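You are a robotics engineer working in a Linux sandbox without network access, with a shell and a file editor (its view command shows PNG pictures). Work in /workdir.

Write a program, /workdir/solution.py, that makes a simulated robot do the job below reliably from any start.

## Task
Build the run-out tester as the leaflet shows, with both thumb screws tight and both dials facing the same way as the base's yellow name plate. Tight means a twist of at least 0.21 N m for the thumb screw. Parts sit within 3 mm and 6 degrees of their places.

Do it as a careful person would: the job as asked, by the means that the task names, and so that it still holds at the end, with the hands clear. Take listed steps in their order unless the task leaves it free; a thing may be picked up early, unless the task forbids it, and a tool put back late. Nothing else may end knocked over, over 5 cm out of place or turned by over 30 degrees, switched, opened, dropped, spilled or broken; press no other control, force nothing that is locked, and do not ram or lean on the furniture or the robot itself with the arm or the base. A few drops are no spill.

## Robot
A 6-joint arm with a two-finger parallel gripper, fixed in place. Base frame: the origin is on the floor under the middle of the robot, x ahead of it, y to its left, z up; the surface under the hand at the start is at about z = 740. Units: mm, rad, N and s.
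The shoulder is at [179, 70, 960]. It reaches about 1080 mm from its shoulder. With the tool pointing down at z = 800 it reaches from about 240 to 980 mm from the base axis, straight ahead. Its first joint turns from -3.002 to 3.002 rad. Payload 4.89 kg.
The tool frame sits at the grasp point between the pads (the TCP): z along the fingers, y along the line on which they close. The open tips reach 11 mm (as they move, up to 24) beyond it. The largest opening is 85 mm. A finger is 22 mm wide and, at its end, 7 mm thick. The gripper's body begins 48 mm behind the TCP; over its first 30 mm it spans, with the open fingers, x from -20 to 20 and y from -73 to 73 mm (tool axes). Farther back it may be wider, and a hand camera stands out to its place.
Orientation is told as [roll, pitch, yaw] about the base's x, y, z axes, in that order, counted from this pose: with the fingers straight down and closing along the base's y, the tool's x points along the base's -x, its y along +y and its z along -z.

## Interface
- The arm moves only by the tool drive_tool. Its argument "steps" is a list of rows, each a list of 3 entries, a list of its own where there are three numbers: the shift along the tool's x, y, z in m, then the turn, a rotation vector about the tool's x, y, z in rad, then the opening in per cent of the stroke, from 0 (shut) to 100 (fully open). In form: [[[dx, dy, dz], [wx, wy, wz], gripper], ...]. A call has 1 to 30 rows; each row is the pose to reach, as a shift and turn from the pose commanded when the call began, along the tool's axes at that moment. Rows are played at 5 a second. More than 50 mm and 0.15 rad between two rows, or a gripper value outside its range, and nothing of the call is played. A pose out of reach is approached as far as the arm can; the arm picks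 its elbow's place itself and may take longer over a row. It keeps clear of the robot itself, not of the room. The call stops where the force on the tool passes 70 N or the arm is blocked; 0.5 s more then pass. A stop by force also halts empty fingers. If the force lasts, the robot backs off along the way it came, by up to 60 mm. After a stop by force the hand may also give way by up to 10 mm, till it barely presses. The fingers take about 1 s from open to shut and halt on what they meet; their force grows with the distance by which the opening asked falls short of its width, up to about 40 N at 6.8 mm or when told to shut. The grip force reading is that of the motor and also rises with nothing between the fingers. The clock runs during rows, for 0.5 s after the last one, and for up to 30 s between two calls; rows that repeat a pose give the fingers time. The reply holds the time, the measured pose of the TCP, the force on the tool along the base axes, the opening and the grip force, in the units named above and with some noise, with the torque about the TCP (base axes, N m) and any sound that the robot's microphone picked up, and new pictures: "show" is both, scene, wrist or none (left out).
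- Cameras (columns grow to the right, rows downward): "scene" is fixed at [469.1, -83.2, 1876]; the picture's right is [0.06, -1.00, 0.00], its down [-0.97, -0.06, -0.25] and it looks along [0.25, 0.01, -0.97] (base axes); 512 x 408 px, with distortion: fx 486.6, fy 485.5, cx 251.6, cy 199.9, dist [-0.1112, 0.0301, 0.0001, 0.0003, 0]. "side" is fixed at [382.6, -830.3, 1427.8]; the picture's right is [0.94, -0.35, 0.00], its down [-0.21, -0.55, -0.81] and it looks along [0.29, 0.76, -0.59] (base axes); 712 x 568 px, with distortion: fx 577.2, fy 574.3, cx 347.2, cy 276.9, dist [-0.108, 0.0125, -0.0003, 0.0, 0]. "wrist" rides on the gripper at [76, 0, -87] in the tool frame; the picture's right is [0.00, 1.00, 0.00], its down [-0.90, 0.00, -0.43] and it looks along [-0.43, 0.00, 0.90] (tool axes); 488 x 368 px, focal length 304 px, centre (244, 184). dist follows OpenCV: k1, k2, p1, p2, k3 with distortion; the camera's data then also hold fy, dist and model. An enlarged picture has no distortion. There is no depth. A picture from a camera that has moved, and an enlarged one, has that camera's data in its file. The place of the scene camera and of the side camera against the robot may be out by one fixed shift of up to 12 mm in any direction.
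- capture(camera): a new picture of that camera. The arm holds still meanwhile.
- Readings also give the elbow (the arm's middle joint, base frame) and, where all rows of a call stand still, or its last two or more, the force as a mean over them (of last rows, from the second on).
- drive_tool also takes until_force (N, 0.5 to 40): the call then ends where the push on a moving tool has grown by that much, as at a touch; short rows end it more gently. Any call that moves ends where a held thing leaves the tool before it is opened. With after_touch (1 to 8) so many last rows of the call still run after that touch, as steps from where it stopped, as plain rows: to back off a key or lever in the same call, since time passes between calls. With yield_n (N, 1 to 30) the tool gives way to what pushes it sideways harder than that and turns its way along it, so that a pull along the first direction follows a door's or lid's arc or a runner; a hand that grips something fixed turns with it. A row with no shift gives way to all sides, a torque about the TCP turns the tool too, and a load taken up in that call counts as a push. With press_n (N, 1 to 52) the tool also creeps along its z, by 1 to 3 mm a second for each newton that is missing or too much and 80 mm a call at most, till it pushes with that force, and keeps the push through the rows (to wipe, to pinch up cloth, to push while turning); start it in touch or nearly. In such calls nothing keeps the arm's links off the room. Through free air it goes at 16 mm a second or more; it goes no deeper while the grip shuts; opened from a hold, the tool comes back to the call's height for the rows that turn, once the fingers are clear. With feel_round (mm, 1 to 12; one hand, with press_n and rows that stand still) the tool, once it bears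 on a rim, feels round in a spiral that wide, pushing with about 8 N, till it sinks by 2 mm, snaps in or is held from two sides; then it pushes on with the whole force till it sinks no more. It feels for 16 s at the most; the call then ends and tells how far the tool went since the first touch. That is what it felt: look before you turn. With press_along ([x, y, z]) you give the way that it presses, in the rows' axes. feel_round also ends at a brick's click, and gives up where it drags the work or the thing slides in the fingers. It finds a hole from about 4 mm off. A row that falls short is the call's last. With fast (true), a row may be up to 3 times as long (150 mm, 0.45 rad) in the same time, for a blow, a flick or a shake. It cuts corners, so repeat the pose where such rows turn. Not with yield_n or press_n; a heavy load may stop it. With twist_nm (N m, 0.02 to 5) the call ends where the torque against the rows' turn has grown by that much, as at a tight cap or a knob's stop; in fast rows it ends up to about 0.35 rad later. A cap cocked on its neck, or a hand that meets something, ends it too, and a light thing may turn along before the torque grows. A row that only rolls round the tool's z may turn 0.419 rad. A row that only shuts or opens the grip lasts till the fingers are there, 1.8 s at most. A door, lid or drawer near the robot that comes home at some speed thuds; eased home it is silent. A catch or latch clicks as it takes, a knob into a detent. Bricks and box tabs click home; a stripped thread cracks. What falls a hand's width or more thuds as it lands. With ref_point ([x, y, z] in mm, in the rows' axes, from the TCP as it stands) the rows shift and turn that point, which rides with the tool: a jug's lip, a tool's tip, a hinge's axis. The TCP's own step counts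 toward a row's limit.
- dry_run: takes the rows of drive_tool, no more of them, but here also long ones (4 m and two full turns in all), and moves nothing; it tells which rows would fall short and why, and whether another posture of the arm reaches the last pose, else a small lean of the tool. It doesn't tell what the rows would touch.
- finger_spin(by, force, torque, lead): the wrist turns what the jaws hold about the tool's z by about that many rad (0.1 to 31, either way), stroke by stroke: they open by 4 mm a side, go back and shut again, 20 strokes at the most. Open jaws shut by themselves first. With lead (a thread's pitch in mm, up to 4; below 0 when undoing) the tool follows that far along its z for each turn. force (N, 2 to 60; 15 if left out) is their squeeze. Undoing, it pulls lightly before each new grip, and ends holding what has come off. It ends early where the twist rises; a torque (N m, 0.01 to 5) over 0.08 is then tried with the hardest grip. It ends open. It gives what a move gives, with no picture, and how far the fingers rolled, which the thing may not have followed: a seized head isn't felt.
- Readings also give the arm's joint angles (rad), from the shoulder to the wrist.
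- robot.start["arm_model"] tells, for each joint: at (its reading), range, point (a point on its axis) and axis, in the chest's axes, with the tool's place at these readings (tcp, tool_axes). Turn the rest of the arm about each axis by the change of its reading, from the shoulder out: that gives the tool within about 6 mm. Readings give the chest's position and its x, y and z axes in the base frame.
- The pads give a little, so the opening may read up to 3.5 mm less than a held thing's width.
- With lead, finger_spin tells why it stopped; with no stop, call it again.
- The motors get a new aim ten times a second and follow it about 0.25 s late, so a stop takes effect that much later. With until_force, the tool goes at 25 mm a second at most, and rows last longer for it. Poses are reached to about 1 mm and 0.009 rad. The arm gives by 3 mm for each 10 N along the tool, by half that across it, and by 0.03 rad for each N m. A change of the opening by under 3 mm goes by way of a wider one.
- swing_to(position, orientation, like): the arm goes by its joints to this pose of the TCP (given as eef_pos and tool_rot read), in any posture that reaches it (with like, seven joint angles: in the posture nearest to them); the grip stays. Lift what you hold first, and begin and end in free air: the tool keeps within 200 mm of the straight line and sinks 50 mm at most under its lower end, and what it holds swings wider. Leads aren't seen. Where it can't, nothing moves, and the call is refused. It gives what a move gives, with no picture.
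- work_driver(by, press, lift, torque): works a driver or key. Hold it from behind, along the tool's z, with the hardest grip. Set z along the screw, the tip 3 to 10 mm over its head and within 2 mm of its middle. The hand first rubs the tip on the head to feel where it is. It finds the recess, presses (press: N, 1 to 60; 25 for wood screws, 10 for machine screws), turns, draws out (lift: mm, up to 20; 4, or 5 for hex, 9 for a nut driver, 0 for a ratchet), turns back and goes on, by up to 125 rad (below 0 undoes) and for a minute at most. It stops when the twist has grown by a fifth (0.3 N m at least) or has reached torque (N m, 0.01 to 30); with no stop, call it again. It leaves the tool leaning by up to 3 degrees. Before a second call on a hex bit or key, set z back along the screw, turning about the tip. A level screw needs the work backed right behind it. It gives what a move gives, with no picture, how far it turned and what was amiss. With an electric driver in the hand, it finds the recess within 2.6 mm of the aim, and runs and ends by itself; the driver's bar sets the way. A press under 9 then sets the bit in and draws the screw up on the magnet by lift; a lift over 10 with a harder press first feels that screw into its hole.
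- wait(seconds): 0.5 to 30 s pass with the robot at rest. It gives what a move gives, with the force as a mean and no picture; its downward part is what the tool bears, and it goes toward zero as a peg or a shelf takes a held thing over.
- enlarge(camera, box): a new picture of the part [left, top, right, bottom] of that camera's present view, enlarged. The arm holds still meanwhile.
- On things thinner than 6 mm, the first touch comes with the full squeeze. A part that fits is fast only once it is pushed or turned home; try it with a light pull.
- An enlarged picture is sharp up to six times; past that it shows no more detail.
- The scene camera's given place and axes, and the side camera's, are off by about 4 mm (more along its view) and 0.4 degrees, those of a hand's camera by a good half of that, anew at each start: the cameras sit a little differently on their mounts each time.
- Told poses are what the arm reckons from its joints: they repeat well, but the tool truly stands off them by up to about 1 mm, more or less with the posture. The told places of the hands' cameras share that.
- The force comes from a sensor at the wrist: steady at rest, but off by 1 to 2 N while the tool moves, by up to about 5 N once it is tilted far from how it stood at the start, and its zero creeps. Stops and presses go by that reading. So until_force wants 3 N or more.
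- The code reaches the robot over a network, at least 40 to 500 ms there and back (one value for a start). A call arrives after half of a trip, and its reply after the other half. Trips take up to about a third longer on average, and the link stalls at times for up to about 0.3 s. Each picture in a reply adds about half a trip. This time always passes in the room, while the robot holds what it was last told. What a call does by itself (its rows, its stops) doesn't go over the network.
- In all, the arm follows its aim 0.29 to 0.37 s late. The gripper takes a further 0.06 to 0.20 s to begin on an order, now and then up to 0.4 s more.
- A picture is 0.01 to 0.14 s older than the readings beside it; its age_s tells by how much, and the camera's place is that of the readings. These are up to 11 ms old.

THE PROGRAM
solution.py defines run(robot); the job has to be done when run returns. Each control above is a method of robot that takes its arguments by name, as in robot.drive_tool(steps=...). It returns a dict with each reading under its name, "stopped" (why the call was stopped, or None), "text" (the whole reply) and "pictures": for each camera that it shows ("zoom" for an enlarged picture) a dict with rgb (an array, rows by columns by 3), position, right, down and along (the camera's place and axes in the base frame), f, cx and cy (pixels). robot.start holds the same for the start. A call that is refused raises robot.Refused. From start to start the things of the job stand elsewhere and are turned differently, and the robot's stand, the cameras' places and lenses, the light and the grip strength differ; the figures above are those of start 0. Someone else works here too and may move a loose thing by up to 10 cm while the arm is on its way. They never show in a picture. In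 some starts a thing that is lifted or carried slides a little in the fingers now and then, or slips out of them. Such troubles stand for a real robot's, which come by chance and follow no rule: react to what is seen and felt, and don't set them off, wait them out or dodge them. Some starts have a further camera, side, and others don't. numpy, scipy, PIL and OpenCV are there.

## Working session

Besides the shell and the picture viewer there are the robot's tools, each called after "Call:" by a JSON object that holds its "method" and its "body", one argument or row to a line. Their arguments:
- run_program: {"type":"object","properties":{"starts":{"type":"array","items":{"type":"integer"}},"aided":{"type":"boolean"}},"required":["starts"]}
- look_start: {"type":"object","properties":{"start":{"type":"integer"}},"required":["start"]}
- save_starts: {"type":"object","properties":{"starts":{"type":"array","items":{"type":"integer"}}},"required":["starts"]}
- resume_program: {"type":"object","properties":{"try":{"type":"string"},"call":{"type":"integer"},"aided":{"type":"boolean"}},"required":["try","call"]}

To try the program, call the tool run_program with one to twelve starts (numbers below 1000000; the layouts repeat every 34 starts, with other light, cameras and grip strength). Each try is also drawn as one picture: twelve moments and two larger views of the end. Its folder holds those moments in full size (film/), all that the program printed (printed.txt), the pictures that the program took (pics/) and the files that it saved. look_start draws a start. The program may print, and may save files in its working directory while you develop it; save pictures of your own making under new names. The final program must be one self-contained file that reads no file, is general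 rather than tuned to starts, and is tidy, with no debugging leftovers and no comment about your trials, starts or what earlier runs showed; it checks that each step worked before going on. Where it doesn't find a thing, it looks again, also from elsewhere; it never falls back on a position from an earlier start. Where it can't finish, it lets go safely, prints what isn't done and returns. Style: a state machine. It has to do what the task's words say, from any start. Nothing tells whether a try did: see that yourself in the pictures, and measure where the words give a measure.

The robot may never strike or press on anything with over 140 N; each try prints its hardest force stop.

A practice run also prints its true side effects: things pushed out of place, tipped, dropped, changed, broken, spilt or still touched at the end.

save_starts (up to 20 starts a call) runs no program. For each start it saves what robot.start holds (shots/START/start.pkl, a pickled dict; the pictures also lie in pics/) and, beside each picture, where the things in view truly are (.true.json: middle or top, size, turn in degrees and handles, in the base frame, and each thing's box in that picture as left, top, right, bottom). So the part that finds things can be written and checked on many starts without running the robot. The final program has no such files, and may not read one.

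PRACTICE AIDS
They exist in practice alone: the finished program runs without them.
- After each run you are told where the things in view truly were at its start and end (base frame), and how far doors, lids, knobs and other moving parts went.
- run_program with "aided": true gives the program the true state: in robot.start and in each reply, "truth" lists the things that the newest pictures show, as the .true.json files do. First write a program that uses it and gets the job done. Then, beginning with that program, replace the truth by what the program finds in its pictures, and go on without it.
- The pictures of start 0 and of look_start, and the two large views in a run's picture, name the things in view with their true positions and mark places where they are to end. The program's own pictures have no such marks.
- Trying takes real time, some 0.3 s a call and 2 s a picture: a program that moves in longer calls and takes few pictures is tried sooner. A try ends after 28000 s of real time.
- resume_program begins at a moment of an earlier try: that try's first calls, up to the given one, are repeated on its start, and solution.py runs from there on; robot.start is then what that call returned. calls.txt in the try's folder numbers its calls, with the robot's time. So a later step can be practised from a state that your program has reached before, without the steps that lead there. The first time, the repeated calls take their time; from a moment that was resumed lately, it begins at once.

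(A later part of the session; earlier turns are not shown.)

```bash
cd /workdir; cat src/f_plan.py
```

```text
# ---------------------------------------------------------------- choosing grasps and ways

STANDOFF = 55.0
MOST_TILT = 60 * DEG
LINK_RADIUS = 62.0
USUAL_MARGIN, LEAST_MARGIN = 2.2, 1.2


def on_axis(low, high):
    return spaced((0, 0, low), (0, 0, high), 1.0)


def on_face(a, b):
    return np.array(list(product(*(spaced(p, q, 2.5) for p, q in zip(a, b)))))


# Where a part can be gripped: the points between the pads, the line of closing, the width, and spots with their costs.
GRIPS = {
    DOWEL: [(on_axis(1.5, 30.5), EY, 12, {(0, 0, 26): 0, (0, 0, 29.5): 0.1})],
    BAR: [(on_axis(1, 175), EY, 12, {(0, 0, 88 + z): abs(z) / 25 for z in (0, -18, 18, -36, 36, -65, 65)})],
    STOP: [(on_axis(14, 57), EY, 16, {(0, 0, 49): 0, (0, 0, 35): 0.3})],
    PILLAR: [(on_axis(1.5, 64.5), EY, 26, {(0, 0, 54): 0, (0, 0, 38): 0.3})],
    COLLAR: [(on_axis(3.7, 12.3), EY, 26, {(0, 0, 9): 0})],
    BUSH: [(on_axis(11, 19.3), EY, 20, {(0, 0, 16): 0})],
    PIN: [(on_axis(36, 56), EY, 20, {(0, 0, 48): 0})],
    SCREW: [(on_axis(101.5, 114.5), EY, 29.6, {(0, 0, 108): 0}), (on_axis(20, 94), EY, 8, {(0, 0, 78): 1.5})],
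    VEE: [(on_face((0, -12, 2), (0, 12, 24)), EX, 24, {(0, 0, 20): 0}),
          (on_face((-11, 0, 2), (11, 0, 33)), EY, 62, {(0, 0, 24): 0.5})],
    BRIDGE: [(on_face((-90, 0, 0.5), (90, 0, 11.5)), EY, 29.6, {(x, 0, 7): abs(x) / 15 for x in (0, -20, 20, -45, 45)})],
    DIAL: [(spaced((0, -8, DIAL_CENTRE), (0, 6, DIAL_CENTRE), 1.0), rot(a * DEG * EY) @ EX, 50, {(0, -3, DIAL_CENTRE): abs(a) / 100})
           for a in (0, -20, 20, -40, 40, -60, 60)],
}
for part in (DOWEL, STOP, PILLAR, COLLAR, BUSH, PIN):
    GRIPS[part].append((on_face(part.middle - [4, 4, 0], part.middle + [4, 4, 0]), EZ, part.high[2], {tuple(part.middle): 2}))


@lru_cache(None)
def grasps_of(shape):
    """The grasps of a part: the tool's poses in the part's frame, their widths and their costs."""
    spots = np.array(list(product((0, -3, 3, -6, 6, -8, 8), np.arange(2.5, 8, 0.5) if shape is DOWEL else (2.5, 4, 5.5, 7))))
    spots = np.vstack([spots, list(product((0, -3, 3, -6, 6), (9, 12)))])
    poses, widths, costs = [], [], []
    for contact, closing, width, anchors in GRIPS[shape]:
        ideal = min(16, norm(np.ptp(contact, axis=0)))
        angles, start = ([0], EX) if closing is EZ else (np.arange(0, 360, 7.5), unit(closing * closing[2] - EZ))
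        for (anchor, extra), sign, angle in product(anchors.items(), (1,) if shape.round else (1, -1), angles):
            y = sign * closing
            z = rot(angle * DEG * y) @ start
            R = np.c_[np.cross(y, z), y, z]
            local = (contact[norm(contact - anchor) < 30] - anchor) @ R
            for x, depth in spots:
                inside = np.minimum(11 - abs(local[:, 0] + x), depth - local[:, 2])
                length = norm(np.ptp(local[inside > 0.5], axis=0)) if inside.max() > 2.6 else 0
                if length >= min(4.5, 0.75 * ideal):
                    poses.append(pose(anchor - R @ [x, 0, tip_reach(width) - depth], R))
                    widths.append(width)
                    costs.append(extra + 3 * max(0, 1 - inside.max() / 8) + 3 * max(0, 1 - length / ideal)
                                 + 0.03 * abs(x) + 0.01 * abs(depth - 9))
    return np.array(poses), np.array(widths), np.array(costs)


def blindness(grasps):
    """The cost of each grasp for hiding the part's foot behind the fingers or putting it out of the hand camera's view."""
    foot = -np.einsum("gji,gj->gi", grasps[:, :3, :3], grasps[:, :3, 3])
    angle = np.arctan2(76 - foot[:, 0], foot[:, 2] + 87) / DEG
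    return np.clip((angle - 33) / 8, 0, 1) * np.clip(norm(foot) - 25, 0, None) / 12 + 0.2 * np.clip(3 - angle, 0, None)


def twins(shape, T):
    """The poses in which a part looks as it does in this one."""
    if shape.round:
        level = unit(np.cross(EZ, T[:3, 2])) if abs(T[2, 2]) < 0.9 else T[:3, 1]
        T = T @ turn(np.arctan2(-level @ T[:3, 0], level @ T[:3, 1]) * EZ)
    poses = [T @ turn(a * DEG * EZ) for a in range(0, 360, 10 if shape.round else 180 if shape in (VEE, BRIDGE) else 360)]
    if shape in (DOWEL, BAR):
        poses += [P @ pose(2 * shape.middle, UPTURNED) for P in poses]
    return np.array(poses)


def same_place(shape, A, B):
    return cKDTree(apply(A, shape.points)).query(apply(B, shape.points))[0].max() < 4


def box_distances(points, boxes):
    """For each point, the distance to the nearest box."""
    outside = np.maximum(np.maximum(boxes[:, None, 0] - points, points - boxes[:, None, 1]), 0)
    return np.sqrt(np.einsum("ijk,ijk->ij", outside, outside).min(0))


def hand_distances(points, T, width):
    local = (points - T[:3, 3]) @ T[:3, :3]
    local[:, 1] = abs(local[:, 1])
    return box_distances(local, hand_boxes(width))


def hand_lowest(T, width, boxes=slice(None)):
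    """The height of the hand's lowest corner, for one pose or many."""
    b = hand_boxes(width)[boxes]
    up = T[..., 2, :3] * np.where((T[..., 2, 1:2] > 0) & (EY > 0), -1, 1)
    return T[..., 2, 3] + (up @ b.mean(1).T - abs(up) @ (b[:, 1] - b[:, 0]).T / 2).min(-1)


class Room:
    """The things on the table as points from which the fingers keep a margin."""

    def __init__(self, linkage, things, margin=USUAL_MARGIN):
        self.linkage, self.things, self.margin = linkage, things, margin
        self.points = np.vstack([np.zeros((1, 3))] + [t.points for t in things])
        self.owners = np.concatenate([[0]] + [np.full(len(t.shape.points), i + 1) for i, t in enumerate(things)])
        self.coarse = np.unique(np.floor(self.points / 7), axis=0, return_index=True)[1]
        self.tree = cKDTree(self.points[self.coarse])

    def admits(self, poses, opening, part):
        """A quick test of many tool poses at a part: whether the fingers' edges keep out of the things beside it."""
        edges = np.array([(x, side * y, high[2]) for (low, high), side in product(hand_boxes(opening)[:3], (-1, 1))
                          for x, y in product((low[0], 0, high[0]), (low[1], high[1]))])
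        free, tree = np.ones(len(poses), bool), cKDTree(part.points)
        for thing in self.things:
            if norm(thing.middle - part.middle) < thing.shape.radius + part.shape.radius + 30 and \
                    np.isfinite(tree.query(thing.points[::3], distance_upper_bound=30)[0]).any():
                local = inv(thing.T) @ poses[free]
                points = edges @ local[:, :3, :3].transpose(0, 2, 1) + local[:, None, :3, 3]
                free[free] = ~thing.shape.inside(points, 0.7 * self.margin).any(1)
        return free

    def link_clearance(self, links):
        """How far the arm's links are from all things. The forearm needs extra room over the table."""
        return min(self.tree.query(links)[0].min(), links[:12, 2].min() - TABLE_Z - 45, links[:, 2].min() - TABLE_Z) - LINK_RADIUS

    def clearance(self, q, width, held=None):
        """How far arm, hand and held thing (shape, pose in the tool) are from all things, and how high the lowest of them is."""
        T, links = self.linkage.chain(q)
        near = self.tree.data[self.tree.query_ball_point(T[:3, 3], 230)]
        clear, low = hand_distances(near, T, width).min(initial=100), hand_lowest(T, width)
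        if held:
            points = apply(T @ held[1], held[0].points[::7])
            clear, low = min(clear, self.tree.query(points)[0].min()), min(low, points[:, 2].min())
        return min(clear, self.link_clearance(links), low - TABLE_Z), low - TABLE_Z

    def raised(self, q, height):
        angle = height / max(norm((self.linkage.chain(q)[0][:3, 3] - self.linkage.shoulder)[:2]), 400)
        return np.clip(q - angle * np.array([0, 1, 0, 1, 0, 0]), JOINT_LOW, JOINT_HIGH)

    def rows(self, knots):
        """Postures along a way through these, a row apart, with a gentle start and end."""
        fine = np.vstack([knots[:1]] + [spaced(a, b, 0.01)[1:] for a, b in zip(knots, knots[1:])] + [knots[-1:]])
        T = self.linkage.chain(fine)[0]
        turns = np.linalg.norm(np.diff(T[:, :3, :3], axis=0), axis=(1, 2)) / np.sqrt(2)
        way = np.r_[0, np.cumsum(np.maximum(norm(np.diff(T[:, :3, 3], axis=0)) / ROW_SHIFT, turns / ROW_TURN) + 1e-9)]
        speeds = np.minimum(1, 0.35 * np.minimum(*(np.arange(1, int(way[-1]) + 4)[::k] for k in (1, -1))))
        at = np.cumsum(speeds) / speeds.sum() * way[-1]
        return np.stack([np.interp(at, way, joint) for joint in fine.T], 1)

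    def route(self, start, end, width, held=None):
        """Tool poses of a way between two postures that rises clear of everything, or None."""
        if not np.isfinite(end).all():
            return None
        ends = [(self.linkage.chain(q)[0][:3, 3], *self.clearance(q, width, held)) for q in (start, end)]
        best, best_poses = -np.inf, None
        for lifts in sorted(product((0, 70, 150, 260), repeat=2), key=sum):
            postures = self.rows([start, self.raised(start, lifts[0]), self.raised(end, lifts[1]), end])
            poses, slack = self.linkage.chain(postures)[0], 0
            for q, T in zip(postures, poses):
                clear, low = self.clearance(q, width, held)
                wanted = np.min([(30, 100)] + [(c - 3 + 0.25 * d, h - 6 + 0.4 * d)
                                               for p, c, h in ends for d in [norm((T[:3, 3] - p)[:2])]], 0)
                slack = min(slack, clear - wanted[0], (low - wanted[1]) / 3)
                if clear < min(6, ends[0][1] - 1, ends[1][1] - 1) or slack < best:
                    slack = -np.inf
                    break
            if slack > best:
                best, best_poses = slack, poses
            if best >= 0:
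                break
        return best_poses

    def viewpoint(self, target, distance, slant, mount, q, width, avoid):
        """A tool pose from which the camera sees a point at about that slant, and not along the directions to avoid."""
        sights = [-EZ] + [np.sin(s) * heading(a) - np.cos(s) * EZ
                          for s, a in product(np.arange(10, 51, 10) * DEG, np.arange(0, 360, 20) * DEG)]
        options = []
        for sight in sights:
            eye = target - distance * sight
            along = np.clip((self.tree.data - target) @ -sight, 25, distance)
            hidden = np.clip(1 - norm(self.tree.data - target + along[:, None] * sight).min() / 22, 0, 1)
            cost = 3 * abs(angle_between(sight, -EZ) - slant) + 5 * hidden
            cost += sum(6 * max(0, 35 * DEG - angle_between(sight, other)) for other in avoid)
            poses = np.array([pose(eye, align(EZ, sight) @ rot(a * DEG * EZ)) @ inv(mount) for a in range(0, 360, 20)])
            options += [(cost + 0.2 * norm(p - q) + max(0, 0.9 + T[2, 2]), T, p) for T, p in zip(poses, self.linkage.joints(poses))
                        if np.isfinite(p[0]) and -T[2, 2] > np.cos(MOST_TILT)]
        return next((T for _, T, p in sorted(options, key=lambda o: o[0]) if self.clearance(p, width)[0] > 30), None)


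@dataclass
class Stance:
    """The tool's pose and opening where it takes or leaves a part."""
    cost: float
    T: np.ndarray
    opening: float


class Site:
    """A part in a pose, and how well the hand can get at it there with each grasp.

    plays are the openings beyond the part's width, with their costs. The fingers must stay
    over the floor, and the hand must be able to rise by so much. misses are tool poses to keep
    away from, and aimed tells that the camera has to see the part's foot.
    """

    def __init__(self, room, shape, T, plays, floor=TABLE_Z, rise=STANDOFF, misses=(), aimed=False):
        self.room, self.shape, self.T, self.plays = room, shape, T, plays
        self.grasps, self.widths, _ = grasps_of(shape)
        self.twins, self.stances, self.trials = twins(shape, T), {}, 0
        up = np.einsum("sj,gj->gs", self.twins[:, 2, :3], -self.grasps[:, :3, 2])
        g, s = np.nonzero(up > np.cos(MOST_TILT))
        poses = self.twins[s] @ self.grasps[g]
        over = np.zeros(len(g))
        for width in np.unique(self.widths):
            mine = self.widths[g] == width
            over[mine] = np.min([hand_lowest(poses[mine], w, slice(2)) - floor for w in (width, width + max(plays))]
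                                + [hand_lowest(poses[mine], width, slice(2, None)) - TABLE_Z - 6], 0)
            over[mine] *= room.admits(poses[mine], width + min(plays), Thing(shape, T))
        g, s, poses, over = (a[over > 1.0] for a in (g, s, poses, over))
        q, above = room.linkage.joints(poses), room.linkage.joints(poses + pose(rise * EZ) - np.eye(4))
        cost = (1.5 * (np.arccos(np.minimum(up[g, s], 1)) / MOST_TILT) ** 2 + 0.6 * np.clip(3 - over, 0, None)
                + 3 * np.clip(0.5 - np.minimum(q[:, 2], above[:, 2]), 0, None) + 0.04 * q[:, 5] ** 2 + 3 * abs(poses[:, 2, 1]))
        for miss in misses:
            cost += 3 * ((norm((poses - miss)[:, :3, 3]) < 12) & (abs(poses[:, :3, 1] @ miss[:3, 1]) > 0.93))
        cost += blindness(self.grasps)[g] if aimed else 0
        self.bounds = np.full(up.shape, np.inf)
        self.bounds[g, s] = np.nan_to_num(cost, nan=np.inf)
        self.least = self.bounds.min(1)
        far = norm(room.points - apply(T, shape.middle)) - shape.radius
        keep = far < 45
        keep[room.coarse] |= far[room.coarse] < 170
        self.points, self.owners = room.points[keep], room.owners[keep]
        self.starts = np.unique(self.owners, return_index=True)[1]
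        self.allowance = np.clip((far[keep] - 30) / 10, 0, 4) + 3 * np.array([0] + [t.shape is LEAFLET for t in room.things])[self.owners]
        self.own = apply(T, shape.points)

    def crowding(self, T, opening):
        """The cost of the hand's nearness to other things on its way down to a pose."""
        self.trials += 1
        nearest = np.full(len(self.starts), np.inf)
        for rise in (0, 14, 34):
            above = shifted(T, rise * EZ)
            if len(self.starts):
                nearest = np.minimum(nearest, np.minimum.reduceat(hand_distances(self.points, above, opening) - self.allowance, self.starts))
            if nearest.min(initial=9) < self.room.margin or hand_distances(self.own, above, opening).min() < 1.5:
                return np.inf
        if self.room.link_clearance(self.room.linkage.chain(self.room.linkage.joints(T))[1]) < 6:
            return np.inf
        return 2 * (np.clip((8 - nearest) / 5.5, 0, None) ** 2).sum()

    def stance(self, g):
        """The best way to stand at the part with grasp number g."""
        if g not in self.stances:
            best = Stance(np.inf, None, 0)
            if hand_distances(self.shape.points, self.grasps[g], self.widths[g] + 1.2).min() > 0.2:
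                for s, (play, extra) in product(np.argsort(self.bounds[g]), self.plays.items()):
                    if self.bounds[g, s] + extra < best.cost - 0.1:
                        T, opening = self.twins[s] @ self.grasps[g], min(self.widths[g] + play, STROKE)
                        best = min(best, Stance(self.bounds[g, s] + extra + self.crowding(T, opening), T, opening), key=lambda o: o.cost)
            self.stances[g] = best
        return self.stances[g]


TAKING, LEAVING = {16: 0, 10: 0.5, 6: 1.5}, {10: 0, 6: 0.4}


@dataclass
class Move:
    """One grasp that takes a part from one site to another."""
    cost: float
    grasp: int
    width: float
    take: Stance
    source: np.ndarray
    target: np.ndarray
    aside: bool = False


def best_move(source, target, patience=4000):
    """The cheapest move between two sites that a bounded search finds, or None."""
    own = grasps_of(source.shape)[2]
    bounds, best = own + source.least + target.least, None
    limit = source.trials + target.trials + patience
    order = np.argsort(bounds + np.random.default_rng(0).exponential(0.25, len(bounds)) * (bounds > bounds.min() + 0.3))
    for g in order[np.isfinite(bounds[order])]:
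        if source.trials + target.trials > limit:
            break
        if bounds[g] < (best.cost - 0.1 if best else np.inf) and np.isfinite(source.stance(g).cost):
            cost = own[g] + source.stance(g).cost + target.stance(g).cost
            if cost < (best.cost if best else np.inf):
                best = Move(cost, g, source.widths[g], source.stance(g), source.T, target.T)
                limit = min(limit, source.trials + target.trials + patience // 4)
    return best


def staging_poses(room, table, shape, kind):
    """For each turn of a part in one kind of rest, its pose on the handiest spot with room round it."""
    grid = np.array([(x, y, TABLE_Z) for x, y in product(range(400, 900, 20), range(-560, 500, 20))])
    far = abs(norm((grid - room.linkage.shoulder)[:, :2]) - 560)
    rim = np.vstack([spaced(a, b, 10) for a, b in zip(table, np.roll(table, 1, 0))])
    taken = cKDTree(np.vstack([room.tree.data, rim])[:, :2])
    inside = np.array([cv2.pointPolygonTest(table[:, :2].astype(np.float32), p[:2], False) > 0 for p in grid])
    R, span = RESTS[shape][kind][:2]
    for angle in range(0, span, 30):
        T = resting(shape, rot(angle * DEG * EZ) @ R, (0, 0), TABLE_Z)
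        footprint = np.unique(np.rint(apply(T, shape.points)[:, :2] / 20), axis=0) * 20
        space = taken.query(grid[:, None, :2] + footprint)[0].min(1) * inside
        best = np.argmin(np.clip(120 - space, 0, None) + 0.25 * far + 1000 * (space < 40))
        if space[best] >= 40:
            yield shifted(T, grid[best] * [1, 1, 0])


def staging_move(source, target, table):
    """The cheapest move to a free spot from which the target, if there is one, can be reached. Its cost is that of both.

    Failing that, it is a move to a spot where the part is easier to handle.
    """
    room, shape, options = source.room, source.shape, []
    for kind in range(1 if shape in (SCREW, BAR, BRIDGE, DIAL) else 2):
        for T in staging_poses(room, table, shape, kind):
            site = Site(room, shape, T, LEAVING)
            move = best_move(source, site, 300)
            if move and move.cost + 2 * kind < min((m.cost for m in options), default=np.inf) - 1.5:
                onward = target and best_move(site, target, 300)
                rest = onward.cost if onward else 15 + 3 * angle_between(T[:3, 2], EZ) if target else 0
                options.append(replace(move, aside=True, cost=move.cost + rest + 2 * kind + 1))
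    return cheapest(options)


def cheapest(moves):
    return min(filter(None, moves), key=lambda m: m.cost, default=None)


def first_touches(points, way, box):
    """How far a box, given in the points' frame, goes along a way before it meets each of them."""
    crossings = (points[..., None, :] - box) / (way + 1e-9)
    enter, leave = crossings.min(-2).max(-1), crossings.max(-2).min(-1)
    return np.where(enter < leave, enter, np.inf)


def pushing_poses(part, way):
    """Tool poses from which the shut fingertips are about to push a part that way, and their costs."""
    side, points = np.cross(EZ, way), part.points[part.shape.normals @ (way @ part.T[:3, :3]) < -0.2]
    centre, floor, tip = part.points.mean(0), part.points[:, 2].min(), tip_reach(0)
    span, points = max(7, abs((points - centre) @ side).max() - 8), points[::len(points) // 500 + 1]
    offsets, heights = np.array(list(product(spaced(-span, span, max(3.5, span / 4)), (2.5, 6, 9)))).T
    box, poses, costs = np.array([(-11, -7.5, tip - 20), (11, 7.5, tip)]), [], []
    for yaw, lean, tilt in product(np.arange(0, 360, 90) * DEG, np.arange(-45, 46, 15) * DEG, np.arange(-30, 31, 15) * DEG):
        R = rot(lean * side) @ rot(tilt * way) @ rot((azimuth(way) + yaw) * EZ) @ TOOL_DOWN
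        at = centre - tip * R[:, 2] + np.outer(offsets, side)
        at[:, 2] = floor + heights - hand_lowest(pose(R=R), 0)
        grazes, hits = (first_touches((points - at[:, None]) @ R, way @ R, box + [[inset], [-inset]]) for inset in (-0.5, 1.5))
        for p, offset, graze, hit, touch in zip(at, offsets, grazes.min(1), hits.min(1), points[grazes.argmin(1)]):
            if hit < graze + 8:
                poses.append(pose(p + (graze - 2) * way, R))
                costs.append(lean ** 2 + 2 * tilt ** 2 + abs(offset) / span + 0.12 * (touch[2] - floor))
    return np.array(poses), np.array(costs)


def best_push(room, part, table, misses):
    """The tool's poses before and after a push that gives a part more room or brings it within reach, or None."""
    points, shoulder, options = part.points[::5], room.linkage.shoulder, []
    fixed = Room(room.linkage, [t for t in room.things if t.built or t.shape not in GRIPS])

    def ease(shift):
        space = np.minimum(fixed.tree.query(points + shift)[0], room.tree.query(points + shift)[0] + 12)
        rim = cv2.pointPolygonTest(table[:, :2].astype(np.float32), (part.middle + shift)[:2], True)
        return np.minimum(space, 30).mean() - 0.4 * max(0, norm((part.middle + shift - shoulder)[:2]) - 880) - max(0, 50 - rim)

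    for way in map(heading, np.arange(0, 360, 15) * DEG):
        free = next((s for s in range(2, 60, 2) if sunk_share(points + s * way, room.things, 0.5) > sunk_share(points, room.things, 0.5)), 60)
        gain, distance = max((ease(s * way) - ease(0) - 0.05 * s, s) for s in range(0, free, 2))
        if gain > 1:
            poses, costs = pushing_poses(part, way)
            ends = poses + pose((distance + 4) * way) - np.eye(4)
            reached = [np.isfinite(room.linkage.joints(P)[:, 0]) for P in (poses, ends, poses + pose(30 * EZ) - np.eye(4))]
            good = np.all(reached, 0) & room.admits(poses, 0, part)
            options += [(cost - 3 * np.log(gain), T, end) for cost, T, end in zip(costs[good], poses[good], ends[good])]
    near = room.points[norm(room.points - part.middle) < part.shape.radius + 200]
    for _, T, end in sorted(options, key=lambda o: o[0])[:1500]:
        descent = [shifted(T, rise * EZ) for rise in (0, 14, 30)]
        if (all(gap(T, miss)[0] > 8 for miss in misses) and all(hand_distances(part.points, P, 0).min() > 1.5 for P in descent)
                and all(hand_distances(near, P, 0).min(initial=9) > room.margin for P in (*descent, between(T, end, 0.5), end))
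                and room.link_clearance(room.linkage.chain(room.linkage.joints(T))[1]) > 6):
            return T, end
    return None
```

```bash
cd /workdir; cat src/e_arm.py src/a_head.py
```

```text
# ---------------------------------------------------------------- the arm

UPPER_ARM, FOREARM, SIDESTEP, WRIST, HAND = 425.0, 392.0, 134.0, 100.0, 242.0
JOINT_LOW, JOINT_HIGH = np.array([(-2.9, 2.9), (-1.55, 1.85), (0.22, 2.7), (-1.05, 4.65), (0.35, 2.8), (-2.97, 2.97)]).T
TOOL_DOWN = np.diag([-1.0, 1.0, -1.0])
STROKE = 85.0
ROW_SHIFT, ROW_TURN = 42.0, 0.11
GIVE = 0.33


def dot(a, b):
    return (a * b).sum(-1)


def plane_axes(q1):
    """Outward along the arm's plane, and across it."""
    c, s = np.cos(q1), np.sin(q1)
    return np.stack([c, s, 0 * c], -1), np.stack([-s, c, 0 * c], -1)


class Linkage:
    """The arm's kinematics with the elbow up, for one pose or posture or for many."""

    def __init__(self, shoulder):
        self.shoulder = shoulder

    def joints(self, T):
        """The joint angles for a tool pose; not a number where it is out of reach."""
        x, z = T[..., :3, 0], T[..., :3, 2]
        w = T[..., :3, 3] - HAND * z - self.shoulder
        with np.errstate(invalid="ignore"):
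            far = np.hypot(w[..., 0], w[..., 1])
            q1 = np.arctan2(w[..., 1], w[..., 0]) - np.arcsin(SIDESTEP / np.where(far > 200, far, np.nan))
            out, across = plane_axes(q1)
            link = unit(np.cross(z, across))
            ahead, up = dot(w - WRIST * link, out), (w - WRIST * link)[..., 2]
            q3 = np.arccos((ahead ** 2 + up ** 2 - UPPER_ARM ** 2 - FOREARM ** 2) / (2 * UPPER_ARM * FOREARM))
            q2 = np.arctan2(ahead, up) - np.arctan2(FOREARM * np.sin(q3), UPPER_ARM + FOREARM * np.cos(q3))
            q4 = q2 + q3 + np.arctan2(link[..., 2], dot(link, out))
            q = np.stack([q1, q2, q3, q4, np.arccos(dot(z, across)), np.arctan2(dot(np.cross(x, link), z), -dot(link, x))], -1)
            return np.where(np.all((q > JOINT_LOW) & (q < JOINT_HIGH), -1, keepdims=True), q, np.nan)

    def chain(self, q):
        """The tool's pose, and points along the forearm and the wrist."""
        out, across = plane_axes(q[..., 0])
        q2, q3, q4, q5, q6 = (q[..., i, None] for i in range(1, 6))
        elbow = self.shoulder + UPPER_ARM * (np.sin(q2) * out + np.cos(q2) * EZ)
        wrist = elbow + FOREARM * (np.sin(q2 + q3) * out + np.cos(q2 + q3) * EZ)
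        link = np.cos(q2 + q3 - q4) * out - np.sin(q2 + q3 - q4) * EZ
        centre = wrist + SIDESTEP * across + WRIST * link
        z = np.cos(q5) * across - np.sin(q5) * np.cross(link, across)
        x = -np.cos(q6) * link - np.sin(q6) * np.cross(z, link)
        T = np.zeros((*q.shape[:-1], 4, 4))
        T[..., :3, :], T[..., 3, 3] = np.stack([x, np.cross(z, x), z, centre + HAND * z], -1), 1
        points = [wrist + share * (elbow - wrist) for share in np.linspace(0, 1, 8)]
        points += [wrist + side * across for side in (-10, 45, 90, 145)]
        points += [centre + along * link for along in (-50, 12)] + [centre + along * z for along in (-12, 45, 80)]
        return T, np.stack(points, -2)


def tip_reach(width):
    """How far the fingertips stand out beyond the TCP at an opening."""
    return np.sqrt(57.5 ** 2 - (width / 2 - 5.7) ** 2) - 33


def hand_boxes(width):
    """Boxes (low and high corner) round the half of the hand with positive y; the first two are the finger."""
    y, tip = width / 2, tip_reach(width)
    return np.array([[(-11, y, tip - 20), (11, y + 7.5, tip)], [(-11.5, y, tip - 38), (11.5, y + 14, tip - 20)],
                     [(-14, y + 2, tip - 57), (14, y + 31, tip - 33)], [(-20, y + 3, -50), (20, y + 31, tip - 40)],
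                     [(-20, 0, -95), (20, 73, -48)], [(-38, 0, -160), (38, 40, -80)], [(-65, 0, -135), (82, 22, -100)],
                     [(61, 0, -120), (103, 20, -79)]])


@lru_cache(64)
def hand_shape(width):
    """The fingers as a thing that hides others from the hand camera."""
    knuckle = [(-20, 8, -65), (20, width / 2 + 8, tip_reach(width) - 45)]
    boxes = np.vstack([hand_boxes(width)[:5], [knuckle]]) + [[-0.8, -0.3, 0], [0.8, 1, 0.8]]
    return Shape("hand", "black", [Block(high - low, step=20, at=pose([0, side * (low[1] + high[1]) / 2, low[2]]))
                                   for (low, high), side in product(boxes, (-1, 1))], spacing=20.0)


class Arm:
    """Moves the tool to poses in the base frame and keeps the latest readings."""

    def __init__(self, robot):
        self.robot, start = robot, robot.start
        self.linkage = Linkage(np.add(start["chest position"], start["arm_model"]["point"][0]))
        self.read(start)
        self.goal, self.opening, self.in_step = self.T, self.width, True
        self.lens = view_of(start["pictures"]["wrist"])
        self.mount = inv(self.T) @ self.lens.T

    def read(self, reply):
        self.T = pose(reply["eef_pos"], Rotation.from_euler("xyz", reply["tool_rot"]).as_matrix() @ TOOL_DOWN)
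        self.q = np.delete(reply["joint angles"], 2)
        self.width, self.force = reply["width"], np.array(reply["contact_force"])
        self.stopped = reply["stopped"]

    def drive(self, poses, rest=1, **options):
        """Plays poses as rows. Tells whether all were played."""
        poses = [*poses, *[poses[-1]] * rest]
        while poses:
            steps = [inv(self.goal) @ T for T in poses[:30]]
            count = max(1, np.argmax([norm(rotvec(s[:3, :3])) > 2.4 for s in steps] + [True]))
            rows = [[(s[:3, 3] / 1000).tolist(), rotvec(s[:3, :3]).tolist(), float(100 * self.opening / STROKE)]
                    for s in steps[:count]]
            self.read(self.robot.drive_tool(steps=rows, **options))
            way, self.goal, poses = unit((poses[-1] - self.goal)[:3, 3]), poses[count - 1], poses[count:]
            if self.stopped and "until_force" in options:
                self.goal = shifted(self.goal, way * dot(way, (self.T - self.goal)[:3, 3]))
            elif self.stopped:
                self.goal = self.T
            if self.stopped:
                self.in_step = False
                return False
        return True

    def settle(self):
        """Brings the pose that the rows count from in line with the readings; for use in free air."""
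        self.goal, self.in_step = between(self.goal, self.T, 0.5 if self.in_step else 1.0), True

    def line(self, T, step=25.0, **options):
        """Moves the tool straight to a pose."""
        distance, angle = gap(self.goal, T)
        count = int(max(distance / step, angle / ROW_TURN)) + 1
        return self.drive([between(self.goal, T, (i + 1) / count) for i in range(count)], **options)

    def rise(self, height):
        """Lifts the tool straight up, slowly at first."""
        heights = [h for h in (2, 5, 9, 15, 24, *range(36, int(height), 15)) if h < height] + [height]
        done = self.drive([shifted(self.goal, h * EZ) for h in heights], rest=2)
        self.settle()
        return done

    def press(self, force, **options):
        """Pushes straight down, and eases off again. Returns the tool's pose under the push."""
        self.drive([self.goal], rest=6, press_n=force, press_along=(-self.goal[2, :3]).tolist(), **options)
        pushed, self.in_step = self.T, False
        self.goal = shifted(self.T, -GIVE * self.force[2] * EZ)
        self.line(pushed, 2.0, rest=0)
        return pushed

    def grip(self, opening):
        if abs(opening - self.opening) > 0.5:
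            self.opening = float(np.clip(opening, 0, STROKE))
            self.drive([self.goal], rest=0)

    def spin(self, **options):
        """Turns what the jaws are round. Returns how far they rolled, and whether the twist asked for was reached."""
        reply = self.robot.finger_spin(**options)
        self.read(reply)
        self.goal, self.opening, self.in_step = self.T, self.width, False
        return abs(reply["fingers rolled"]), "rose to the torque asked for" in (self.stopped or "")

    def photo(self, points=None, margin=12.0):
        """A picture of the hand camera, enlarged round these points if any are given."""
        lens = View(self.lens.rgb, self.T @ self.mount, self.lens.f, self.lens.centre)
        size, corner = lens.size, np.zeros(2)
        if points is not None:
            uv, depth = lens.project(points)
            room = margin * lens.f / np.median(depth)
            low, high = np.clip(uv.min(0) - room, 0, size), np.clip(uv.max(0) + room, 0, size)
            size = lens.size * np.clip(((high - low) / lens.size).max(), 0.2, 1)
            corner = np.clip((low + high - size) / 2, 0, lens.size - size)
        if size[0] > 0.9 * lens.size[0]:
            picture = self.robot.capture(camera="wrist")["pictures"]["wrist"]
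        else:
            picture = self.robot.enlarge(camera="wrist", box=[int(c) for c in (*corner, *(corner + size))])["pictures"]["zoom"]
        hand = hand_shape(round(self.width + 1.5 * (self.opening < self.width - 3)))
        return View(picture["rgb"], lens.T, picture["f"], (picture["cx"], picture["cy"]), [(hand, self.T)])

    def scene_map(self):
        whole = self.robot.capture(camera="scene")["pictures"]["scene"]
        return stitch(whole, [view_of(self.robot.enlarge(camera="scene", box=box)["pictures"]["zoom"])
                              for box in tile_boxes(whole)])
"""Builds the run-out tester of the leaflet.

The scene camera maps the table. The hand camera, calibrated on the base, then
measures each part on the table, in the fingers and in its seat by fitting the
edges of its model. Grasps and paths are chosen with a model of arm and hand.
Lengths are in mm, angles in rad, and poses are 4 x 4 matrices.
"""
from copy import copy
from dataclasses import dataclass, replace
from functools import cached_property, lru_cache
from itertools import product

import cv2
import numpy as np
from scipy.spatial import cKDTree
from scipy.spatial.transform import Rotation

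# ---------------------------------------------------------------- geometry

EX, EY, EZ = np.eye(3)
DEG = np.pi / 180


def pose(p=(0, 0, 0), R=np.eye(3)):
    T = np.eye(4)
    T[:3, :3], T[:3, 3] = R, p
    return T


def rot(vector):
    return Rotation.from_rotvec(vector).as_matrix()


def rotvec(R):
    return Rotation.from_matrix(R).as_rotvec()


def turn(vector):
    return pose(R=rot(vector))


def inv(T):
    return pose(-T[:3, :3].T @ T[:3, 3], T[:3, :3].T)


def apply(T, points):
    return np.asarray(points, float) @ T[:3, :3].T + T[:3, 3]


def unit(v):
    return v / np.maximum(np.linalg.norm(v, axis=-1, keepdims=True), 1e-9)


def norm(v):
    return np.linalg.norm(v, axis=-1)


def heading(angle):
    return np.array([np.cos(angle), np.sin(angle), 0.0])


def azimuth(v):
    return np.arctan2(v[1], v[0])


def angle_between(a, b):
    return np.arctan2(norm(np.cross(a, b)), np.dot(a, b))


def align(a, b):
    """The least rotation that takes direction a to direction b."""
    axis = np.cross(a, b)
    if norm(axis) < 1e-9:
        axis = np.cross(a, EX if abs(a[0]) < 0.9 else EY)
    return rot(unit(axis) * angle_between(a, b))


def turned_about(T, centre, R):
    return pose(centre + R @ (T[:3, 3] - centre), R @ T[:3, :3])


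def shifted(T, by):
    return pose(T[:3, 3] + by, T[:3, :3])


def between(A, B, share):
    """The pose at that share of the straight way from A to B."""
    R = A[:3, :3] @ rot(share * rotvec(A[:3, :3].T @ B[:3, :3]))
    return pose(A[:3, 3] + share * (B[:3, 3] - A[:3, 3]), R)


def gap(A, B):
    """Distance and angle from one pose to another."""
    return norm(A[:3, 3] - B[:3, 3]), norm(rotvec(A[:3, :3].T @ B[:3, :3]))


def spaced(a, b, step):
    """Evenly spaced values from a to b, no more than step apart."""
    a, b = np.asarray(a, float), np.asarray(b, float)
    return np.linspace(a, b, int(np.ceil(np.linalg.norm(b - a) / step)) + 1)
```

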